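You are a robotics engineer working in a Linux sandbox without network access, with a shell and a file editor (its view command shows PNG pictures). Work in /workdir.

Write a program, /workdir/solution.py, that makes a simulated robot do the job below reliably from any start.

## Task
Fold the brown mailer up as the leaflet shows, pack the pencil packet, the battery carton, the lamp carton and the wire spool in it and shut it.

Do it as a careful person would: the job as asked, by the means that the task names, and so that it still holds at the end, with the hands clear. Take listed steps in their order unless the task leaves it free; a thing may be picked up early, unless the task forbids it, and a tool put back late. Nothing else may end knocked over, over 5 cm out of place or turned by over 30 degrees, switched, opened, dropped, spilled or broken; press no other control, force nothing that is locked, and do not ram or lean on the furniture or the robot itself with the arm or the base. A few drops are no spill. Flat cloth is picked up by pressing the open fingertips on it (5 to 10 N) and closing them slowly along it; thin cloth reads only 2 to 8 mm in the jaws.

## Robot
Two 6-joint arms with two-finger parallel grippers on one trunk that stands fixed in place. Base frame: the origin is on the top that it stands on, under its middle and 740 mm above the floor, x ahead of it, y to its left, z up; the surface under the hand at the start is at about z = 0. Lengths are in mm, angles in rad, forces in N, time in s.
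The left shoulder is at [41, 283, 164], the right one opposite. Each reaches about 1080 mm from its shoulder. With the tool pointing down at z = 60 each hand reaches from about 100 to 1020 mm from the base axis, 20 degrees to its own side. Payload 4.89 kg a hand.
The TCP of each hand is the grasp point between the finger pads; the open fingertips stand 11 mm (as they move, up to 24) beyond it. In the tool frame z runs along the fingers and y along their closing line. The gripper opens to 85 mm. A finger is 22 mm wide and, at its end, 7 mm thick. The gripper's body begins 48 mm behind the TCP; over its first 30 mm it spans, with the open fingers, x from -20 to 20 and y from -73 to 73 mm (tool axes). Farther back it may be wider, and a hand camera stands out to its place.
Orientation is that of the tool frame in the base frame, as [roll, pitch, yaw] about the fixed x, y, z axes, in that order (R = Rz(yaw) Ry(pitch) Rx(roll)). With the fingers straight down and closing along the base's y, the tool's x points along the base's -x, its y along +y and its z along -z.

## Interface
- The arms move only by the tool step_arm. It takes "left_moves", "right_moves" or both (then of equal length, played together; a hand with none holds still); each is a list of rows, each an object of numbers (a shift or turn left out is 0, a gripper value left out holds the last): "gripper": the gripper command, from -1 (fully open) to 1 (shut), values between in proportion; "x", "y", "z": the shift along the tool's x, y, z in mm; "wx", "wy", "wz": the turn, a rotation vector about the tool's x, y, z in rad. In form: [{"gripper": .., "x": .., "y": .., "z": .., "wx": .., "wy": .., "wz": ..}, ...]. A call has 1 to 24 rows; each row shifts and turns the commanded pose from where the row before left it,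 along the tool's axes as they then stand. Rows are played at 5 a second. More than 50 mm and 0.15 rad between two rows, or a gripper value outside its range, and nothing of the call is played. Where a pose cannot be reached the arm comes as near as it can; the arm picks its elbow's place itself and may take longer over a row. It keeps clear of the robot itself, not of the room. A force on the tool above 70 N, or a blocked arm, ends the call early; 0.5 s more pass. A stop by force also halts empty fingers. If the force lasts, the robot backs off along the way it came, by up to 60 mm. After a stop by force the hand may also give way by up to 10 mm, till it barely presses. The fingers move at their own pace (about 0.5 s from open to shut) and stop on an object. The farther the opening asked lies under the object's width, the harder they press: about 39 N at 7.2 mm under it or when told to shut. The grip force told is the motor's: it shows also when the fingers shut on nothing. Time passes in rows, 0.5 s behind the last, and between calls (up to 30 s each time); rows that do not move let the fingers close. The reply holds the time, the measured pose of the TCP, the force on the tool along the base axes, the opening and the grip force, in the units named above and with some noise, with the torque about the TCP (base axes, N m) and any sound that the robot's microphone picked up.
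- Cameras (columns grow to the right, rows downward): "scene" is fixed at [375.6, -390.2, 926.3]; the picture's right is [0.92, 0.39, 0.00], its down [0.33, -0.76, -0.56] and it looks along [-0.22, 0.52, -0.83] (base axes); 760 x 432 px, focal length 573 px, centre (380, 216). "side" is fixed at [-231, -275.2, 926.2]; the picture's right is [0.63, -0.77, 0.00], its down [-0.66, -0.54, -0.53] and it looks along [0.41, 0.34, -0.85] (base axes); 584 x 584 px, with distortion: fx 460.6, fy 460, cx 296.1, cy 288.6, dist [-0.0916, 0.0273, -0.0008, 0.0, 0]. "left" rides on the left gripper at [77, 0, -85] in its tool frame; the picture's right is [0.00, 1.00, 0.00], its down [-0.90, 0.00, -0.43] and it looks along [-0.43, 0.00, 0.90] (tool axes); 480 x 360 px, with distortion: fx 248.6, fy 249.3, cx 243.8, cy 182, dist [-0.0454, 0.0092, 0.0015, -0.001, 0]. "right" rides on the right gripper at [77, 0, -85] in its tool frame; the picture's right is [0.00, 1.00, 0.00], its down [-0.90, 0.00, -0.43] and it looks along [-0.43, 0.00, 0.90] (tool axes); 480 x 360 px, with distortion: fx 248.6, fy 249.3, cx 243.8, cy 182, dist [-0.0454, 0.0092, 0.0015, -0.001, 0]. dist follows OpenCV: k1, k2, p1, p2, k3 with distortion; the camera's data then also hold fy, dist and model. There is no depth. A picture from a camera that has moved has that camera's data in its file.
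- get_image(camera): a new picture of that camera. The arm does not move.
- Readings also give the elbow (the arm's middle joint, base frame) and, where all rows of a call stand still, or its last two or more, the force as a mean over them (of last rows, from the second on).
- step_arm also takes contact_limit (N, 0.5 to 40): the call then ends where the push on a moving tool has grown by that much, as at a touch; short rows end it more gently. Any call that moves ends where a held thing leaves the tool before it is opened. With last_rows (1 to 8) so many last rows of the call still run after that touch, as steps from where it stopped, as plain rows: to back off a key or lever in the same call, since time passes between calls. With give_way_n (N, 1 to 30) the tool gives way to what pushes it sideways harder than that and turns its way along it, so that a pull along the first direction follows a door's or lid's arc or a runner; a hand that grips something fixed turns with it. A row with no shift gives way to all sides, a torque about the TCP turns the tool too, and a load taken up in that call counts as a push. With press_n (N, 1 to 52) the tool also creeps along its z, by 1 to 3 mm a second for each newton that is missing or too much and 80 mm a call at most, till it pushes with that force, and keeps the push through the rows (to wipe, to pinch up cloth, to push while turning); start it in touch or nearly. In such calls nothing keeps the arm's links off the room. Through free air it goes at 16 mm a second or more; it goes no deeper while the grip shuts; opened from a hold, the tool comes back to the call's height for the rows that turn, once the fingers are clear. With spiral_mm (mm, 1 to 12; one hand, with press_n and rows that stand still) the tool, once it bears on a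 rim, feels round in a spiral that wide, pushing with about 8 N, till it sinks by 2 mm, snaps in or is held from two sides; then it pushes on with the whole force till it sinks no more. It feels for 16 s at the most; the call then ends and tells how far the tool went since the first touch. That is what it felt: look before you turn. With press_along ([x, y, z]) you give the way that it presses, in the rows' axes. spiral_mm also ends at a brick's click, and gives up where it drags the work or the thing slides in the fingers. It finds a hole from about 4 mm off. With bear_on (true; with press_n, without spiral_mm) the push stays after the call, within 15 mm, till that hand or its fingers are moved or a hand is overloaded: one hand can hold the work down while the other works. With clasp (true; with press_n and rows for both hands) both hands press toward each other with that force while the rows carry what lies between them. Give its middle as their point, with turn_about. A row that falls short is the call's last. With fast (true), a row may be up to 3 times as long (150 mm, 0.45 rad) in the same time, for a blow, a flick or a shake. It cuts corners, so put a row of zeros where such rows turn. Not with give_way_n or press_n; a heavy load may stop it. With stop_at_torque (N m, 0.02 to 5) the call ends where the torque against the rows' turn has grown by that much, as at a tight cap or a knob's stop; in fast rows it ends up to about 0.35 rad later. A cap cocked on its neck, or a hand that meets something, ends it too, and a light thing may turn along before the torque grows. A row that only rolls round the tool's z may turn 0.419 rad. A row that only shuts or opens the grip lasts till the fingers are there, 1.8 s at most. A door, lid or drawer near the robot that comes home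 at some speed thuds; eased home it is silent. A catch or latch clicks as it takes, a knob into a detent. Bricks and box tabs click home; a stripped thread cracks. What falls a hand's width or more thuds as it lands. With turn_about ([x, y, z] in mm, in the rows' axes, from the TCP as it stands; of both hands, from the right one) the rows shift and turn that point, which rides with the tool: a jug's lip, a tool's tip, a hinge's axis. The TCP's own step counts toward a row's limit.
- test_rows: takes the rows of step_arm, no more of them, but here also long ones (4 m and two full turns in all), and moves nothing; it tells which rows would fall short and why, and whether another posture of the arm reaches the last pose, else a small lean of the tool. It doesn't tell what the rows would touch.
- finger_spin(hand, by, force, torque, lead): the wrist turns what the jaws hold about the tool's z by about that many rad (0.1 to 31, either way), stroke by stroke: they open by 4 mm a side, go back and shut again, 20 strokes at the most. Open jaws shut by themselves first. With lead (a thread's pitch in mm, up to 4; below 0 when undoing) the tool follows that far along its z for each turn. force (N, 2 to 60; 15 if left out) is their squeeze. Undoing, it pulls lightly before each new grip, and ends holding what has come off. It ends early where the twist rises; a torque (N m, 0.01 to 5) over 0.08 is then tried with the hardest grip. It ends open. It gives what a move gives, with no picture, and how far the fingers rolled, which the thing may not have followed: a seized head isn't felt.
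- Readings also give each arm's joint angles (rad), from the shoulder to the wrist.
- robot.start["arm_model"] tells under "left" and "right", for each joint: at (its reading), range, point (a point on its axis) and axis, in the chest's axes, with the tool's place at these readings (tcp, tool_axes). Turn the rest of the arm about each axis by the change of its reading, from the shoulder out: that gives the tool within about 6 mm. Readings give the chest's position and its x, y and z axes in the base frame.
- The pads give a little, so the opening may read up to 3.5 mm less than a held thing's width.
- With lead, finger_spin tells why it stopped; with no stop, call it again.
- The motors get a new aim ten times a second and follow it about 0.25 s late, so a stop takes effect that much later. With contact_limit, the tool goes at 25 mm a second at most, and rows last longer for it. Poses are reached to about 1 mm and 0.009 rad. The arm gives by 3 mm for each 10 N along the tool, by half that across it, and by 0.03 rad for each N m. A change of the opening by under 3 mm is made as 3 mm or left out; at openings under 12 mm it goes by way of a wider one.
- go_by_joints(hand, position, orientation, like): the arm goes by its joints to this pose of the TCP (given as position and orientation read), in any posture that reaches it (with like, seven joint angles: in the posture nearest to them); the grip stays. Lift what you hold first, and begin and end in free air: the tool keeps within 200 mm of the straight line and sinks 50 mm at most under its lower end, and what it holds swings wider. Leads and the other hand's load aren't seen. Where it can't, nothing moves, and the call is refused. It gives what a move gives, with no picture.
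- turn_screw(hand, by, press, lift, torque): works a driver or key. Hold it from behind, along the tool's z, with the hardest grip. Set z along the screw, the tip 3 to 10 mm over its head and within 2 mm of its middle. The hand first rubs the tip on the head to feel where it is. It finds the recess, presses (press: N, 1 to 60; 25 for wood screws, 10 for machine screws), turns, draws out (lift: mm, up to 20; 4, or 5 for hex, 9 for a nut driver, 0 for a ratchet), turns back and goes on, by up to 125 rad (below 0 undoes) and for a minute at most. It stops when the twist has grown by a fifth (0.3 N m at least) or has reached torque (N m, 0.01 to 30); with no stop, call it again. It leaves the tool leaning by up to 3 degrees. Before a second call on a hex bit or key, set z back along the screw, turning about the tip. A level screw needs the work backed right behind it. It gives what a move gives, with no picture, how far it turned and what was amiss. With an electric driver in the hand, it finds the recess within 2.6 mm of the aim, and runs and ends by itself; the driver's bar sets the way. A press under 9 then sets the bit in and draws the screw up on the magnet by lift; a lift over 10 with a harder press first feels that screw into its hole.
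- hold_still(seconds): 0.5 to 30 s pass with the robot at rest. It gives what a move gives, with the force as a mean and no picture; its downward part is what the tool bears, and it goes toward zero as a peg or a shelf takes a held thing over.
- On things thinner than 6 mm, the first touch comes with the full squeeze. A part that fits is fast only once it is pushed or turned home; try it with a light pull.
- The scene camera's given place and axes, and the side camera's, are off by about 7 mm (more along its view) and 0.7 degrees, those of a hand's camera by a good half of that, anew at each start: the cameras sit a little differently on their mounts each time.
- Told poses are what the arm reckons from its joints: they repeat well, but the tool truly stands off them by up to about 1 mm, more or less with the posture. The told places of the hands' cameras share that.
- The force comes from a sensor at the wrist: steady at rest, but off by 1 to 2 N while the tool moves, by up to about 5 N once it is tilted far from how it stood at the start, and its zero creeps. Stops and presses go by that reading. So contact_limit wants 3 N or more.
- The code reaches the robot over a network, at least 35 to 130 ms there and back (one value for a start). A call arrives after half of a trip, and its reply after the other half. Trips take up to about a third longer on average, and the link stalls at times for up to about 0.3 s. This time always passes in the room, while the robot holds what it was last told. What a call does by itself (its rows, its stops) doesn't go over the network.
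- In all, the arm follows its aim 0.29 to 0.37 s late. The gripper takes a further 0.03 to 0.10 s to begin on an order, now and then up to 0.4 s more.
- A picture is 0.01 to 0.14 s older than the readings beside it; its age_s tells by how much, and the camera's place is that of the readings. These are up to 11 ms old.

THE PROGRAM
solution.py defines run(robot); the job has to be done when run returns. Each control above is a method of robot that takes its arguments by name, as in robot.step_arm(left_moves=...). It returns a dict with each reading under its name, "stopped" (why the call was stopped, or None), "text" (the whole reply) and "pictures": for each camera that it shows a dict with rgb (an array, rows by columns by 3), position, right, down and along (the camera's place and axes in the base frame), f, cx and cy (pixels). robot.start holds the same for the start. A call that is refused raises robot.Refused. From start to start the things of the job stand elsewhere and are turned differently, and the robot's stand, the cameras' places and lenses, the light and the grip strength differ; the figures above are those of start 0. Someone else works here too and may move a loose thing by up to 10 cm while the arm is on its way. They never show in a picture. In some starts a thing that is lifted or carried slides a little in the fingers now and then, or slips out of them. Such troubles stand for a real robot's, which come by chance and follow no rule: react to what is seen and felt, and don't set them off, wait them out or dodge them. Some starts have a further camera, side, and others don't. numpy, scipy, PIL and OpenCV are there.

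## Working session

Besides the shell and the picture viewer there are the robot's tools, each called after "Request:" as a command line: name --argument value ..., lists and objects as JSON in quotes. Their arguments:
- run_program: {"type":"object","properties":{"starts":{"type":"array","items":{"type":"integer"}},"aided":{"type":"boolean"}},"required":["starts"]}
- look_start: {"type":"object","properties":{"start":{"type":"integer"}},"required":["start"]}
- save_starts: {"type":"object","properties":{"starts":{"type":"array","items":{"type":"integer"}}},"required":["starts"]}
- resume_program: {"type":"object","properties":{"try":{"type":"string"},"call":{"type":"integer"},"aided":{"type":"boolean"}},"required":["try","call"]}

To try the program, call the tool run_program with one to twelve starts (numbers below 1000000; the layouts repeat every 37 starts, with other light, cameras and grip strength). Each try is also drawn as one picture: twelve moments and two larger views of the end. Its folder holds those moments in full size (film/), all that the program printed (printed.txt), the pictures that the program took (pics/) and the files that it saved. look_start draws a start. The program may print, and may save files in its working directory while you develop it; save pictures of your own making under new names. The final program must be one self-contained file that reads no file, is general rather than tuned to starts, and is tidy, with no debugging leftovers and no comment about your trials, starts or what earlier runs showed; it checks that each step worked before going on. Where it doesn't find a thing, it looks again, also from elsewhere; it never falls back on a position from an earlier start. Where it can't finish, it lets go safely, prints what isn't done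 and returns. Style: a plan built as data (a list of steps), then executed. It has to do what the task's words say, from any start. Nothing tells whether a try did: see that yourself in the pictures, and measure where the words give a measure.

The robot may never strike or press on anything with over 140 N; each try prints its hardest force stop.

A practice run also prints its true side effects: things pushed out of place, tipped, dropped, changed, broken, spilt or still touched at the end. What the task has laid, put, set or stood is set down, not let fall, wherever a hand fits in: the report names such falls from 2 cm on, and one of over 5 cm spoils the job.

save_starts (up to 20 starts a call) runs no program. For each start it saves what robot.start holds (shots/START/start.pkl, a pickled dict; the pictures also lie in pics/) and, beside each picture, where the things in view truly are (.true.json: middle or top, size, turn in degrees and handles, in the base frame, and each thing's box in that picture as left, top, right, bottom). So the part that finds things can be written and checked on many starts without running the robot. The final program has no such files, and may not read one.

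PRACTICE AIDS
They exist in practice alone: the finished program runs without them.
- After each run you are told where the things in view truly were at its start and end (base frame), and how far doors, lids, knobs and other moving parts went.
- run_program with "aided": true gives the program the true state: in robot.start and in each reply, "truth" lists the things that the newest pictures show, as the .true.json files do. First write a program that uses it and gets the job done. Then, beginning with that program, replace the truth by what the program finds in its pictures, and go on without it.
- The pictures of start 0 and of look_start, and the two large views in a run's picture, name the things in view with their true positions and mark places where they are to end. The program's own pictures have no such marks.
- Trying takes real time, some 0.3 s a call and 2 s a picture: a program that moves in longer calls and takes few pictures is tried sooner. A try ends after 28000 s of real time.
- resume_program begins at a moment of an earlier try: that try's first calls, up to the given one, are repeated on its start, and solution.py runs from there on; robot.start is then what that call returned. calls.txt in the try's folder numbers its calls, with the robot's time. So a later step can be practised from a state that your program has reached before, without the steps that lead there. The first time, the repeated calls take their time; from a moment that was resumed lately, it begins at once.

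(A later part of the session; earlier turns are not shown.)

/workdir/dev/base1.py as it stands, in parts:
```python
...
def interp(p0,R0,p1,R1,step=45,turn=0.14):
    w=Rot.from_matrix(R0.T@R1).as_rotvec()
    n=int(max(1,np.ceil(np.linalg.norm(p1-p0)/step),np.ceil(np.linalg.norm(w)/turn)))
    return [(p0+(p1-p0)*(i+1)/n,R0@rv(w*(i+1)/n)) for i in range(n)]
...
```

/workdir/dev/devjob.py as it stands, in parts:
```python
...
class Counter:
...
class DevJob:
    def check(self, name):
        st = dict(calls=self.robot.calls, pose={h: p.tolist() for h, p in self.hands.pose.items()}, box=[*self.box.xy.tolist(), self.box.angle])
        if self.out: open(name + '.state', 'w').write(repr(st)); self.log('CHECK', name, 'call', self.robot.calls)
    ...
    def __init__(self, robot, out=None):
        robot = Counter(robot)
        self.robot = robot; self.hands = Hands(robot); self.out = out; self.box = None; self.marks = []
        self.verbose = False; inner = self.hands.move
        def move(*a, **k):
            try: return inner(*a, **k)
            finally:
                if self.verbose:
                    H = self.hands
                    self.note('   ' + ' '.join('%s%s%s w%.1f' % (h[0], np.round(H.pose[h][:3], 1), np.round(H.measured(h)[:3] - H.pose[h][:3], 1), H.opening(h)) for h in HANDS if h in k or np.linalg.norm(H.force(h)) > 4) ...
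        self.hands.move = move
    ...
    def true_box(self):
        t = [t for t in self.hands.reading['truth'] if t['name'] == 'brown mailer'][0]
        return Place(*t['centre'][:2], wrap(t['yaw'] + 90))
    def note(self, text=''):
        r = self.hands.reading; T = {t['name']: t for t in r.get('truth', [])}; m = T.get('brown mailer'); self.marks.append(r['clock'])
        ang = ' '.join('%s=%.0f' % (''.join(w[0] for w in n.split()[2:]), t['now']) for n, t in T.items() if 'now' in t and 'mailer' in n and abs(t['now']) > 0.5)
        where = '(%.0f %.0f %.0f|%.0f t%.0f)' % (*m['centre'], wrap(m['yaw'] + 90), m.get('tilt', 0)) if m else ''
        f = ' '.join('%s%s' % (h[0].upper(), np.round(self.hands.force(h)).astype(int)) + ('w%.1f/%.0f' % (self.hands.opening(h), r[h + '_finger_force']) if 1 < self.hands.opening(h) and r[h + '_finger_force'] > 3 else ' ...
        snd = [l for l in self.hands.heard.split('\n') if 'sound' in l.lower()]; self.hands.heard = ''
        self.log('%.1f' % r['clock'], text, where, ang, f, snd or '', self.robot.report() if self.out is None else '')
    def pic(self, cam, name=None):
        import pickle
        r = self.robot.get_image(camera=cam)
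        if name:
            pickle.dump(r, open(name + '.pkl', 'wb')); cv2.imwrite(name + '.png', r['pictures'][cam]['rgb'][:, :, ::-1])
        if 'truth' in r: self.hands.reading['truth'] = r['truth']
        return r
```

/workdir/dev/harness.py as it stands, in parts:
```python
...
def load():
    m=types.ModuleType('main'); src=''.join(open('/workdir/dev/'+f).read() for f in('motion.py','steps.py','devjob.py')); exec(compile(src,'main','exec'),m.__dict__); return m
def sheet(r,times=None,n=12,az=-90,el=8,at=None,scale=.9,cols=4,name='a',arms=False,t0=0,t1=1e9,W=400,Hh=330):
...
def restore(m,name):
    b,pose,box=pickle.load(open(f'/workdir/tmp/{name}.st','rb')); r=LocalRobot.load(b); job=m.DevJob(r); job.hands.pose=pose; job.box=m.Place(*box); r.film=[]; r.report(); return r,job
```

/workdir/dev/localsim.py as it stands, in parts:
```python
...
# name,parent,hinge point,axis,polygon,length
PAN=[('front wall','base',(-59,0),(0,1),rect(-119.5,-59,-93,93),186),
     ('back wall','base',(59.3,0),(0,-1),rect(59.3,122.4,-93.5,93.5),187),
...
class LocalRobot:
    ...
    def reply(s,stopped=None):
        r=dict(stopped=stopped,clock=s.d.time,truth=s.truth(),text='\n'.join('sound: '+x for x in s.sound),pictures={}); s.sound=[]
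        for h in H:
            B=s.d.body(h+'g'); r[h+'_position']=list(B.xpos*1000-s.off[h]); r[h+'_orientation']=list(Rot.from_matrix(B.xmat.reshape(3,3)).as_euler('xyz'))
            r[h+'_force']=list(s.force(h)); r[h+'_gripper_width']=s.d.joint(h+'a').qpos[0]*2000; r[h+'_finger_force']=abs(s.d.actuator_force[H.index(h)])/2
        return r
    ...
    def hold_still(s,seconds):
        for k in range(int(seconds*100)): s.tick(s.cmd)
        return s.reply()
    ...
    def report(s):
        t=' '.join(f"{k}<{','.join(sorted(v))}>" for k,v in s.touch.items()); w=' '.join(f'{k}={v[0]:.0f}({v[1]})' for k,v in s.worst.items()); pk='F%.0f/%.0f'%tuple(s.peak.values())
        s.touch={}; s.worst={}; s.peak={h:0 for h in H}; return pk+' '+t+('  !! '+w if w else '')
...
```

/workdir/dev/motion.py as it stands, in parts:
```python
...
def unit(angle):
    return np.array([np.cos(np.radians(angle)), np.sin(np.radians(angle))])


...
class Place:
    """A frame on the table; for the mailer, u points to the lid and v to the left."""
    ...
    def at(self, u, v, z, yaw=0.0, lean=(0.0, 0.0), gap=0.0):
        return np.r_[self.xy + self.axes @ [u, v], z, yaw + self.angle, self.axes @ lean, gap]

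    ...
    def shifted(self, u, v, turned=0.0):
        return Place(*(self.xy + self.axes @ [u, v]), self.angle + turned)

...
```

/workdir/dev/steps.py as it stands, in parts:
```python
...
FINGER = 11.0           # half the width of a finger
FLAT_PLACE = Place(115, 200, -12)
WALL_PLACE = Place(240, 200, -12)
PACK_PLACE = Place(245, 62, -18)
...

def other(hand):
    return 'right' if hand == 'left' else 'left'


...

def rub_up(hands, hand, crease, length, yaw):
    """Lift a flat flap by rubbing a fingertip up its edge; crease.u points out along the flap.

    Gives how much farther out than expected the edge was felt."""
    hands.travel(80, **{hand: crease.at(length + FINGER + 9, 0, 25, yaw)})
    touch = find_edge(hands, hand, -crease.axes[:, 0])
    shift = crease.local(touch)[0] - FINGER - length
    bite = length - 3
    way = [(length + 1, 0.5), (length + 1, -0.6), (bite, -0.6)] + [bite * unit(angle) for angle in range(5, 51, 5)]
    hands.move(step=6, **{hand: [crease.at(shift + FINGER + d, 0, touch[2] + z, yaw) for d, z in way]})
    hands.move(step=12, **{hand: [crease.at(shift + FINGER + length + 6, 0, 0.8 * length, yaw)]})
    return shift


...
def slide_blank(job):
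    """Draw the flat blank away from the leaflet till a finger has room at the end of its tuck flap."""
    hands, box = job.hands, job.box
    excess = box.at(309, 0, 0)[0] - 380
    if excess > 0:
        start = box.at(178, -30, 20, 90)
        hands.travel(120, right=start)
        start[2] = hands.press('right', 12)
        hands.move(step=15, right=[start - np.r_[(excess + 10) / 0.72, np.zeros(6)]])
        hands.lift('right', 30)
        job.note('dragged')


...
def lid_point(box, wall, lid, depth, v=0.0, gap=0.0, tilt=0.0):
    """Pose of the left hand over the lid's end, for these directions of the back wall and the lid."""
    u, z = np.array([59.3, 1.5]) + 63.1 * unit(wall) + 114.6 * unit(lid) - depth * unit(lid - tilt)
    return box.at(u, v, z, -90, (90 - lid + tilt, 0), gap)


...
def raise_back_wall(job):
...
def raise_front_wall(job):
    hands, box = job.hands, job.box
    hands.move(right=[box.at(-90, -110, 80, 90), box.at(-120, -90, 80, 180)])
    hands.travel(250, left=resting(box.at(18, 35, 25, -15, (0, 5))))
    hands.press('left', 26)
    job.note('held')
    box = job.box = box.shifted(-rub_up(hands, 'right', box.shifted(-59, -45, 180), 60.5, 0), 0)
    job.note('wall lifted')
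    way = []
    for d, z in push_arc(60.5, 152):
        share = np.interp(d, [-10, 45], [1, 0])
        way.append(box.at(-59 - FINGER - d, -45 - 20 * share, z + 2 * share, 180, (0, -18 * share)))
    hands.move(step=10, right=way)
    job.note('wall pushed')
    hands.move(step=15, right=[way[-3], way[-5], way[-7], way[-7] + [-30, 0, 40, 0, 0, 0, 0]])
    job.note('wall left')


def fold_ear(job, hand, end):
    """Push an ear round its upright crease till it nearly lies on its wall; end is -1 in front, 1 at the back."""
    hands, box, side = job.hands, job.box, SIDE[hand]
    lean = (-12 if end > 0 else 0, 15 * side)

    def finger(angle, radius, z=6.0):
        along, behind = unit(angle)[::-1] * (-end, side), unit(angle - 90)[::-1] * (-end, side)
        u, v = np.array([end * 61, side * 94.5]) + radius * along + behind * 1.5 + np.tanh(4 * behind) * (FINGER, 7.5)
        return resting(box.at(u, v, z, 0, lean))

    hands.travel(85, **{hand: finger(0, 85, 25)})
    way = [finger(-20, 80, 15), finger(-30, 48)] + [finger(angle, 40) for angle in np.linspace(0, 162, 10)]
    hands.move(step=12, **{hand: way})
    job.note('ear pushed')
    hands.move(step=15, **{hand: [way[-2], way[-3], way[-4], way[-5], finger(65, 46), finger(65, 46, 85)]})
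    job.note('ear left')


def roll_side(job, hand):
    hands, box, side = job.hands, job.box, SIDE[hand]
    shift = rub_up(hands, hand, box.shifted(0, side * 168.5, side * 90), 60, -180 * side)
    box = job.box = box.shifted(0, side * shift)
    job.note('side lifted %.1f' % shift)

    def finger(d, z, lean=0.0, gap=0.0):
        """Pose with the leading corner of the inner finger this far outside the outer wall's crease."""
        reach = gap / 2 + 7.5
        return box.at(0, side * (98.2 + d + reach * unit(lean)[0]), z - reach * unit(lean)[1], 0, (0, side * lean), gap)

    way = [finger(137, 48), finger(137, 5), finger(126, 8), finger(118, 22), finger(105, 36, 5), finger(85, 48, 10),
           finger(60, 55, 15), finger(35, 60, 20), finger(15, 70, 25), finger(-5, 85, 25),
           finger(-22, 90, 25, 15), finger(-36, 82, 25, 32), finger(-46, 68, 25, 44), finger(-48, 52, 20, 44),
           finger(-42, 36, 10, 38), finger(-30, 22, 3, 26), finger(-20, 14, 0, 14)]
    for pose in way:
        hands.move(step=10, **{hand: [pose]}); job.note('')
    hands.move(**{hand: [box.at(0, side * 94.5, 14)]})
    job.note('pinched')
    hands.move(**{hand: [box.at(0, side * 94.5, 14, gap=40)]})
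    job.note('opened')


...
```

```bash
cd /workdir/dev; python - <<'E'
s=open('steps.py').read()
s=s.replace('''def rub_up(hands, hand, crease, length, yaw):''','''def rub_up(hands, hand, crease, length, yaw, top=50, bite=3.0):''')
s=s.replace('''    bite = length - 3
    way = [(length + 1, 0.5), (length + 1, -0.6), (bite, -0.6)] + [bite * unit(angle) for angle in range(5, 51, 5)]
    hands.move(step=6, **{hand: [crease.at(shift + FINGER + d, 0, touch[2] + z, yaw) for d, z in way]})
    hands.move(step=12, **{hand: [crease.at(shift + FINGER + length + 6, 0, 0.8 * length, yaw)]})
''','''    way = [(length + 1, 0.5), (length + 1, -0.6), (length - 3, -0.6)]
    way += [(length - np.interp(angle, [0, 10], [3, bite])) * unit(angle) for angle in range(5, top + 1, 5)]
    hands.move(step=max(6, length / 15), **{hand: [crease.at(shift + FINGER + d, 0, touch[2] + z, yaw) for d, z in way]})
    job_note('rubbed')
    hands.move(step=12, **{hand: [crease.at(shift + FINGER + d, 0, z, yaw) for d, z in (way[-1] + 12 * unit(top - 15), (length + 6, way[-1][1]))]})
''')
s=s.replace("def finger(angle, radius, z=6.0):","def finger(angle, radius, z=20.0):")
s=s.replace("way = [finger(-20, 80, 15), finger(-30, 48)]","way = [finger(-20, 80), finger(-30, 48)]")
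s=s.replace("box.shifted(0, side * 168.5, side * 90), 60, -180 * side)","box.shifted(0, side * 98.2, side * 90), 130.3, -180 * side, 65, 7.0)")
a=s.index("    way = [finger(137, 48)"); b=s.index("    for pose in way:")
s=s[:a]+'''    way = [finger(135, 100), finger(135, 45, 10), finger(115, 50, 15), finger(98, 70, 20), finger(78, 88, 25), finger(55, 102, 25),
           finger(25, 112, 25), finger(-5, 112, 25, 10), finger(-30, 100, 25, 28), finger(-43, 83, 25, 40), finger(-47, 66, 25, 44), finger(-46, 50, 20, 43),
           finger(-40, 36, 10, 37), finger(-30, 22, 3, 26), finger(-20, 14, 0, 14)]
'''+s[b:]
s=s.replace("def other(hand):","job_note = lambda text: None\n\n\ndef other(hand):")
open('steps.py','w').write(s)
s=open('devjob.py').read()
s=s.replace("        robot = Counter(robot)\n","        robot = Counter(robot); globals()['job_note'] = self.note\n")
open('devjob.py','w').write(s)
E
cat > t3.py <<'E'
from harness import *
m=load(); r,job=restore(m,'front'); 
def setj(n,th,s):
    i=list(r.J).index(n); r.d.qpos[r.adr[i]]=np.radians(th); r.m.qpos_spring[r.adr[i]]=np.radians(s); r.smax[i]=max(s,r.smax[i])
setj('lid',-26,-16); setj('tuck flap',2,10); setj('back wall',77,74); setj('front wall',80,72)
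setj('right front ear',86,77); setj('right back ear',86,77); r.hold_still(.5); job.hands.reading=r.reply(); job.box=job.true_box(); job.hands.pressing={'left'}; r.report()
try: m.roll_side(job,'right')
except m.Trouble as e: print('TROUBLE',e); job.note()
sheet(r,job.marks[:20],az=168,el=5,scale=.75,at=[0,-90,90],W=260,Hh=210,cols=5)
E
python t3.py | sed 's/tf=[-0-9]* //; s/l[fb]e=[-0-9]* //g' | cut -c1-230
```

```text
123.7 rubbed (243 199 1|-10 t0) fw=79 bw=73 l=-26 rfe=86 rbe=86 row=55 rwt=13 riw=10 L[ 1  2 26] R[0 0 0]  F26/17 base<lpad> table<rpad> right inner wall<rpad>
126.2 side lifted -0.2 (243 199 1|-10 t0) fw=79 bw=73 l=-26 rfe=86 rbe=86 row=24 rwt=7 riw=8 L[ 0  1 26] R[0 0 0]  F26/0 base<lpad> right inner wall<rpad>
130.5  (243 199 1|-10 t0) fw=79 bw=73 l=-25 rfe=86 rbe=86 row=24 rwt=7 riw=8 L[ 0  1 26] R[0 0 0]  F26/0 base<lpad>
132.4  (243 199 1|-10 t0) fw=79 bw=73 l=-25 rfe=85 rbe=85 row=24 rwt=7 riw=8 L[ 0  0 26] R[0 0 0]  F26/0 base<lpad>
133.7  (243 199 1|-10 t0) fw=79 bw=73 l=-25 rfe=85 rbe=85 row=24 rwt=7 riw=7 L[ 0  0 26] R[0 0 0]  F26/0 base<lpad>
135.0  (243 199 1|-10 t0) fw=79 bw=73 l=-25 rfe=85 rbe=85 row=34 rwt=7 riw=8 L[ 0  0 26] R[0 0 0]  F26/0 base<lpad> right inner wall<rbrk>
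136.3  (243 199 1|-10 t0) fw=79 bw=73 l=-25 rfe=85 rbe=85 row=45 rwt=8 riw=8 L[ 0  0 26] R[0 0 0]  F26/0 base<lpad> right inner wall<rbrk>
137.6  (243 199 1|-10 t0) fw=79 bw=73 l=-25 rfe=85 rbe=85 row=54 rwt=12 riw=9 L[ 0  0 26] R[0 0 0]  F26/0 base<lpad> right inner wall<rbrk>
139.1  (243 199 1|-10 t0) fw=78 bw=72 l=-25 rfe=85 rbe=85 row=66 rwt=16 riw=13 L[ 0  0 26] R[0 0 0]  F26/0 base<lpad> right inner wall<rbrk>
140.4  (243 199 1|-10 t0) fw=78 bw=72 l=-25 rfe=86 rbe=85 row=76 rwt=22 riw=18 L[ 0  0 26] R[0 0 0]  F26/0 base<lpad> right inner wall<rbrk>
141.7  (243 199 1|-10 t0) fw=78 bw=72 l=-25 rfe=86 rbe=85 row=78 rwt=37 riw=29 L[ 0  0 26] R[0 0 0]  F26/1 base<lpad> right inner wall<rbrk,rpad>
143.0  (243 199 1|-10 t0) fw=78 bw=72 l=-25 rfe=86 rbe=87 row=76 rwt=89 riw=-9 L[ 0  0 26] R[-1 -3 20]  F26/21 base<lpad> right inner wall<rpad> right wall top<rpad>
144.1  (243 199 1|-10 t0) fw=78 bw=75 l=-25 rfe=86 rbe=98 row=69 rwt=123 riw=-36 L[ 0  1 26] R[ -4 -22  64]w43.4/3  F26/68 base<lpad> right wall top<rbrk,rpad> right inner wall<rpad>
TROUBLE stopped: force above 70 N
144.9  (243 199 1|-10 t0) fw=78 bw=75 l=-25 rfe=86 rbe=97 row=67 rwt=111 riw=-18 L[0 0 1] R[ 0 -2  4]  F26/69 base<lpad> right wall top<rbrk> right inner wall<rpad>
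```

View /workdir/tmp/a.png

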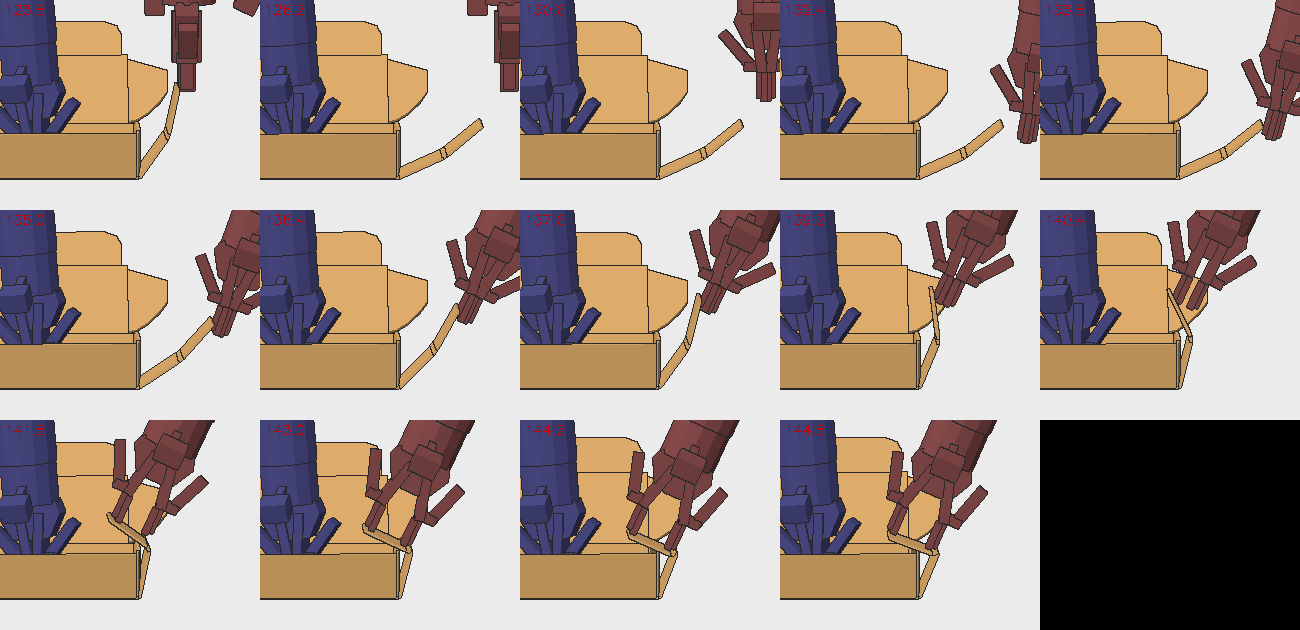

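```bash
cd /workdir/dev; python - <<'E'
s=open('steps.py').read()
s=s.replace("WALL_PLACE = Place(240, 200, -12)","WALL_PLACE = Place(258, 195, -12)")
a=s.index("    way = [finger(135, 100)"); b=s.index("    for pose in way:")
s=s[:a]+'''    way = [finger(135, 100), finger(135, 40, 10), finger(115, 45, 15), finger(98, 66, 20), finger(78, 85, 25), finger(55, 100, 25),
           finger(25, 108, 25), finger(-3, 106, 25, 30), finger(-22, 96, 28, 60), finger(-33, 79, 30, 66), finger(-40, 66, 30, 48), finger(-42, 52, 22, 42),
           finger(-38, 37, 10, 35), finger(-30, 23, 3, 25), finger(-20, 14, 0, 14)]
'''+s[b:]
s=s.replace("box.shifted(-59, -45, 180), 60.5, 0)","box.shifted(-59, -50, 180), 60.5, 0)").replace("-45 - 20 * share","-50 - 15 * share")
open('steps.py','w').write(s)
E
python t3.py | sed 's/tf=[-0-9]* //; s/l[fb]e=[-0-9]* //g' | cut -c1-230 | tail -11
./mk 022 lid <<'E'
raise_back_wall(job); job.check('back'); job.box=job.true_box()
raise_front_wall(job); job.check('front')
fold_ear(job,'right',-1); fold_ear(job,'right',1); job.check('ears')
job.pic('left','a')
E
```

```text
135.2  (243 199 1|-10 t0) fw=79 bw=73 l=-25 rfe=85 rbe=85 row=33 rwt=7 riw=7 L[ 0  0 26] R[0 0 0]  F26/0 base<lpad> right inner wall<rbrk>
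136.5  (243 199 1|-10 t0) fw=79 bw=73 l=-25 rfe=85 rbe=85 row=44 rwt=7 riw=8 L[ 0  0 26] R[0 0 0]  F26/0 base<lpad> right inner wall<rbrk>
137.8  (243 199 1|-10 t0) fw=79 bw=73 l=-25 rfe=85 rbe=85 row=55 rwt=11 riw=9 L[ 0  0 26] R[0 0 0]  F26/0 base<lpad> right inner wall<rbrk>
139.3  (243 199 1|-10 t0) fw=78 bw=72 l=-25 rfe=85 rbe=85 row=64 rwt=18 riw=15 L[ 0  0 26] R[0 0 0]  F26/0 base<lpad> right inner wall<rbrk>
140.4  (243 199 1|-10 t0) fw=78 bw=72 l=-25 rfe=85 rbe=85 row=71 rwt=27 riw=23 L[ 0  0 26] R[0 0 1]  F26/1 base<lpad> right inner wall<rbrk,rpad>
141.5  (243 199 1|-10 t0) fw=78 bw=72 l=-25 rfe=85 rbe=85 row=70 rwt=43 riw=33 L[ 0  0 26] R[0 0 1]  F26/1 base<lpad> right inner wall<rpad>
142.8  (243 199 1|-10 t0) fw=78 bw=72 l=-25 rfe=85 rbe=85 row=70 rwt=59 riw=41 L[ 0  0 26] R[0 0 1]  F26/1 base<lpad> right inner wall<rpad>
143.9  (243 199 1|-10 t0) fw=78 bw=73 l=-25 rfe=86 rbe=98 row=78 rwt=20 riw=89 L[ 0  0 26] R[ 0  1 15]w49.5/8  F26/16 base<lpad> right inner wall<rpad> right outer wall<rpad>
145.0  (243 199 1|-10 t0) fw=78 bw=75 l=-25 rfe=88 rbe=109 row=85 rwt=2 riw=105 L[ 0 -1 26] R[ 4 23 49]w46.8/26  F26/54 base<lpad> right outer wall<rpad> right inner wall<rpad>
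TROUBLE stopped: force above 70 N
146.0  (243 197 1|-10 t0) fw=78 bw=77 l=-25 rfe=89 rbe=118 row=90 rwt=-9 riw=115 L[0 0 1] R[1 4 8]w41.2/21  F26/68 base<lpad> right outer wall<rpad> right inner wall<rpad>
```

Request:
resume_program --try "022_start2" --call 38 --aided true

```text
start 2: the program ran to its end; ended at 112 s after 15 calls; force stops 0; side effects: kit box is still touched; picture: runs/024_start2/film.png
truly, at the start (base frame, mm): brown mailer middle [158.0, 210.0, 2.0], turned -99.0 degrees; pencil packet middle [211.0, -168.0, 13.0], turned -87.0 degrees; brown mailer inside top [162.0, 209.0, 3.0], turned -99.0 degrees; battery carton middle [149.0, -156.0, 14.0], turned -95.0 degrees; lamp carton middle [86.0, -178.0, 13.0], turned -84.0 degrees; wire spool middle [21.0, -159.0, 14.0], turned -90.0 degrees; mailer leaflet middle [551.0, 135.0, 133.0], turned -109.0 degrees; brown mailer tuck flap middle [420.0, 169.0, 2.0], turned to -0.0 degrees (shut 90.0, open 0.0); brown mailer lid middle [335.0, 182.0, 2.0], turned to -0.0 degrees (shut 90.0, open 0.0); brown mailer left lid wing middle [353.0, 291.0, 2.0], turned to 0.0 degrees (shut 90.0, open 0.0); brown mailer right lid wing middle [319.0, 73.0, 2.0], turned to 0.0 degrees (shut 90.0, open 0.0); calculator middle [620.0, -475.0, 10.0], turned -102.0 degrees; brown mailer back wall middle [248.0, 196.0, 2.0], turned to -0.0 degrees (shut 90.0, open 0.0); brown mailer left back ear middle [265.0, 316.0, 2.0], turned to 0.0 degrees (shut 90.0, open 0.0); brown mailer right back ear middle [227.0, 76.0, 2.0], turned to 0.0 degrees (shut 90.0, open 0.0); orange t-shirt middle [359.0, -441.0, 39.0], its own corners (two of the hem, then the upper outer ends) [[419.0, -417.0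, 5.0], [368.0, -464.0, 5.0], [251.0, -430.0, 5.0], [334.0, -402.0, 5.0]], the middle of its top edge [343.0, -419.0, 80.0], 17% lying open
truly, at the end (base frame, mm): brown mailer middle [249.0, 197.0, 2.0], turned -102.0 degrees; brown mailer inside top [253.0, 196.0, 3.0], turned -102.0 degrees; battery carton middle [149.0, -156.0, 14.0], turned -95.0 degrees; lamp carton middle [86.0, -178.0, 13.0], turned -84.0 degrees; wire spool middle [21.0, -159.0, 14.0], turned -90.0 degrees; brown mailer back wall middle [317.0, 182.0, 31.0], turned to 70.2 degrees (shut 90.0, open 0.0); brown mailer left outer wall middle [276.0, 324.0, 2.0], turned to 0.1 degrees (shut 90.0, open 0.0); brown mailer left back ear middle [344.0, 300.0, 29.0], turned to -5.3 degrees (shut 90.0, open 0.0); brown mailer front wall middle [161.0, 216.0, 2.0], turned to 0.2 degrees (shut 90.0, open 0.0); brown mailer right front ear middle [136.0, 97.0, 2.0], turned to 0.2 degrees (shut 90.0, open 0.0); brown mailer lid middle [361.0, 173.0, 107.0], turned to -17.1 degrees (shut 90.0, open 0.0); brown mailer left wall top middle [283.0, 358.0, 2.0], turned to 0.0 degrees (shut 90.0, open 0.0); brown mailer left front ear middle [187.0, 334.0, 2.0], turned to 0.1 degrees (shut 90.0, open 0.0); brown mailer left lid wing middle [384.0, 281.0, 107.0], turned to 0.4 degrees (shut 90.0, open 0.0); brown mailer left inner wall middle [290.0, 392.0, 2.0], turned to 0.0 degrees (shut 90.0, open 0.0); brown mailer right back ear middle [293.0, 63.0, 29.0], turned to -5.3 degrees (shut 90.0, open 0.0)
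truly, parts that move: brown mailer tuck flap turns from 90 (shut) to 0 (open) degrees: -0 at the start, -3.4 to 11.9 on the way, 11.9 at the end; brown mailer lid turns from 90 (shut) to 0 (open) degrees: -0 at the start, -63.2 to 88.8 on the way, -17.1 at the end; brown mailer left lid wing turns from 90 (shut) to 0 (open) degrees: 0 at the start, 0 to 0.4 on the way, 0.4 at the end; brown mailer right lid wing turns from 90 (shut) to 0 (open) degrees: 0 at the start, 0 to 0.4 on the way, 0.4 at the end; brown mailer back wall turns from 90 (shut) to 0 (open) degrees: -0 at the start, -0 to 144.3 on the way, 70.2 at the end; brown mailer left back ear turns from 90 (shut) to 0 (open) degrees: 0 at the start, -5.3 to 0.2 on the way, -5.3 at the end; brown mailer right back ear turns from 90 (shut) to 0 (open) degrees: 0 at the start, -11.8 to 0.3 on the way, -5.3 at the end; brown mailer right outer wall turns from 90 (shut) to 0 (open) degrees: 0.2 at the start, 0 to 0.2 on the way, 0.1 at the end
```

```bash
/workdir/dev/L
```

```text
82.8 at wall place (256 196 2|-12 t0) tf=2 l=87 bw=1 L[-1  0  2]w3.3/40 R[ 0 -5 19]  
87.8 over (255 196 2|-12 t0) tf=-3 bw=122 l=-39 L[3 5 4]w3.3/40 R[-1 -4 19]  
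91.4 pressed (249 196 2|-12 t0) tf=1 l=-63 rbe=-12 bw=144 L[ 3 -2 39]w2.7/40 R[1 0 0]  
97.4 let go (249 197 2|-12 t0) tf=12 rbe=-5 bw=70 l=-17 L[-2  1  0] R[1 0 0]  
CHECK back call 47
111.1 held (249 197 2|-12 t0) bw=70 lbe=-5 l=-17 L[-7  2 24] R[ 1  0 -1]  
TROUBLE the right hand fell short of its pose
112.3 trouble (249 197 2|-12 t0) bw=70 lbe=-5 l=-17 rbe=-5 L[-7  2 24] R[0 0 0]  
```

```bash
cd /workdir; ls; cat dev/motion.py
```

```text
dev
pics
runs
shots
solution.py
start0
tmp
import numpy as np
import cv2

HANDS = ('left', 'right')
OPEN = 85.0


class Trouble(Exception):
    """A step did not go as planned."""


# ---------------------------------------------------------------- poses

def turn(vector):
    """Rotation matrix of a rotation vector in degrees."""
    return cv2.Rodrigues(np.radians(np.array(vector, float)))[0]


def turn_vector(matrix):
    return cv2.Rodrigues(matrix)[0].ravel()


def unit(angle):
    return np.array([np.cos(np.radians(angle)), np.sin(np.radians(angle))])


def wrap(angle, period=360.0):
    return (angle + period / 2) % period - period / 2


def tip_length(gap):
    """How far the fingertips stand beyond the TCP at this opening."""
    return np.sqrt(57.5 ** 2 - (gap / 2 - 5.7) ** 2) - 33.3


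def attitude(pose):
    """Tool axes of a pose: [x, y, z of the fingertips, yaw, lean to x, lean to y, opening]."""
    return turn([-pose[5], pose[4], 0]) @ turn([0, 0, pose[3]]) @ np.diag([-1.0, 1.0, -1.0])


def tool_frame(pose):
    axes = attitude(pose)
    return pose[:3] - tip_length(pose[6]) * axes[:, 2], axes


def raised(pose, z):
    return np.r_[pose[:2], z, pose[3:]]


class Place:
    """A frame on the table; for the mailer, u points to the lid and v to the left."""

    def __init__(self, x, y, angle):
        self.xy = np.array([x, y], float)
        self.angle = float(angle)
        self.axes = turn([0, 0, angle])[:2, :2]

    def at(self, u, v, z, yaw=0.0, lean=(0.0, 0.0), gap=0.0):
        return np.r_[self.xy + self.axes @ [u, v], z, yaw + self.angle, self.axes @ lean, gap]

    def local(self, point):
        return self.axes.T @ (np.asarray(point)[:2] - self.xy)

    def shifted(self, u, v, turned=0.0):
        return Place(*(self.xy + self.axes @ [u, v]), self.angle + turned)

    def toward(self, other, share):
        return Place(*(self.xy + share * (other.xy - self.xy)), self.angle + share * (other.angle - self.angle))


TABLE = Place(0, 0, 0)


# ---------------------------------------------------------------- the two hands

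class Hands:
    """Moves the hands through lists of poses and keeps track of where they were sent."""

    def __init__(self, robot):
        self.robot = robot
        self.reading = robot.start
        self.heard = ''
        self.pressing = set()
        self.pose = {hand: np.r_[np.zeros(6), OPEN] for hand in HANDS}
        for hand in HANDS:
            self.pose[hand] = self.measured(hand)

    def measured(self, hand):
        roll, pitch, yaw = np.degrees(self.reading[hand + '_orientation'])
        axes = turn([0, 0, yaw]) @ turn([0, pitch, 0]) @ turn([roll, 0, 0])
        back = -axes[:, 2]
        lean = back[:2] * np.degrees(1 / np.sinc(np.arccos(min(back[2], 1.0)) / np.pi))
        camera = turn([lean[1], -lean[0], 0]) @ -axes[:, 0]
        old = self.pose[hand]
        yaw = old[3] + wrap(np.degrees(np.arctan2(camera[1], camera[0])) - old[3])
        return np.r_[self.reading[hand + '_position'] - tip_length(old[6]) * back, yaw, lean, old[6]]

    def force(self, hand):
        return np.array(self.reading[hand + '_force'])

    def opening(self, hand):
        return self.reading[hand + '_gripper_width']

    def move(self, step=45.0, touch=None, **paths):
        """Pass through the poses given for each hand; True if a touch ended the move."""
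        self.pressing -= set(paths)
        tracks = {hand: [self.pose[hand]] for hand in paths}
        for goals in zip(*paths.values()):
            count = max(self.rows_needed(tracks[hand][-1], goal, step) for hand, goal in zip(paths, goals))
            for hand, goal in zip(paths, goals):
                tracks[hand] += list(np.linspace(tracks[hand][-1], goal, count + 1)[1:])
        rows = {hand: [self.row(a, b) for a, b in zip(track, track[1:])] for hand, track in tracks.items()}
        total = len(next(iter(rows.values())))
        for first in range(0, total, 24):
            last = min(first + 24, total)
            call = {hand + '_moves': rows[hand][first:last] for hand in rows}
            if touch:
                call['contact_limit'] = touch
            self.reading = self.robot.step_arm(**call)
            self.heard += self.reading['text']
            for hand in rows:
                self.pose[hand] = tracks[hand][last]
            stopped = self.reading['stopped']
            astray = [hand for hand in rows if self.is_astray(hand)]
            if stopped or astray:
                holding = {hand: [self.pose[hand]] for hand in self.pressing}
                for hand in HANDS if stopped else astray:
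                    self.pose[hand] = self.measured(hand)
                if stopped and touch:
                    if holding:
                        self.move(step=4, **holding)
                        self.pressing |= set(holding)
                    return True
                raise Trouble(stopped or f'the {astray[0]} hand fell short of its pose')
        return False

    def is_astray(self, hand):
        miss = np.linalg.norm(self.measured(hand)[:3] - self.pose[hand][:3])
        return miss > 5 + 0.4 * np.linalg.norm(self.force(hand))

    @staticmethod
    def rows_needed(start, goal, step):
        change = goal - start
        angle = np.hypot(abs(change[3]), np.linalg.norm(change[4:6]))
        return int(max(1, np.ceil(np.linalg.norm(change[:3]) / step), np.ceil(angle / min(7.0, 0.5 * step))))

    @staticmethod
    def row(start, goal):
        (p0, r0), (p1, r1) = tool_frame(start), tool_frame(goal)
        values = np.r_[r0.T @ (p1 - p0), turn_vector(r0.T @ r1)]
        row = dict(zip(('x', 'y', 'z', 'wx', 'wy', 'wz'), map(float, values)))
        row['gripper'] = float(np.clip(1 - goal[6] / 42.6, -1, 1))
        return row

    def travel(self, over, **goals):
        """Go up to a height, across, and down to the goals."""
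        paths = {}
        for hand, goal in goals.items():
            now = self.pose[hand]
            paths[hand] = [raised(now, max(now[2], over)), raised(goal, max(goal[2], over)), goal]
        self.move(**paths)

    def lift(self, hand, z):
        self.move(**{hand: [raised(self.pose[hand], z)]})

    def press(self, hand, force=20.0):
        """Lower the fingertips onto the card till they hold it down; gives the height they are sent to."""
        pose = self.pose[hand]
        corner = resting(raised(pose, 0))[2]
        self.move(step=8, **{hand: [raised(pose, corner + 9), raised(pose, corner + 1)]})
        for _ in range(4):
            missing = force - self.force(hand)[2]
            if abs(missing) < 3:
                self.pressing.add(hand)
                return self.pose[hand][2] - corner
            self.move(step=3, **{hand: [raised(pose, self.pose[hand][2] - missing / 2.8)]})
        raise Trouble('the card could not be held down')

    def grip(self, hand, least, most):
        """Shut the fingers firmly on something whose thickness lies in this range."""
        shut = np.r_[self.pose[hand][:6], 0]
        for _ in range(3):
            self.move(**{hand: [shut]})
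            width = self.opening(hand)
            if self.reading[hand + '_finger_force'] > 28:
                break
            self.move(**{hand: [np.r_[shut[:6], max(width + 6, 12)]]})
        if not least <= width <= most:
            raise Trouble(f'the {hand} fingers shut to {width:.0f} mm')
```

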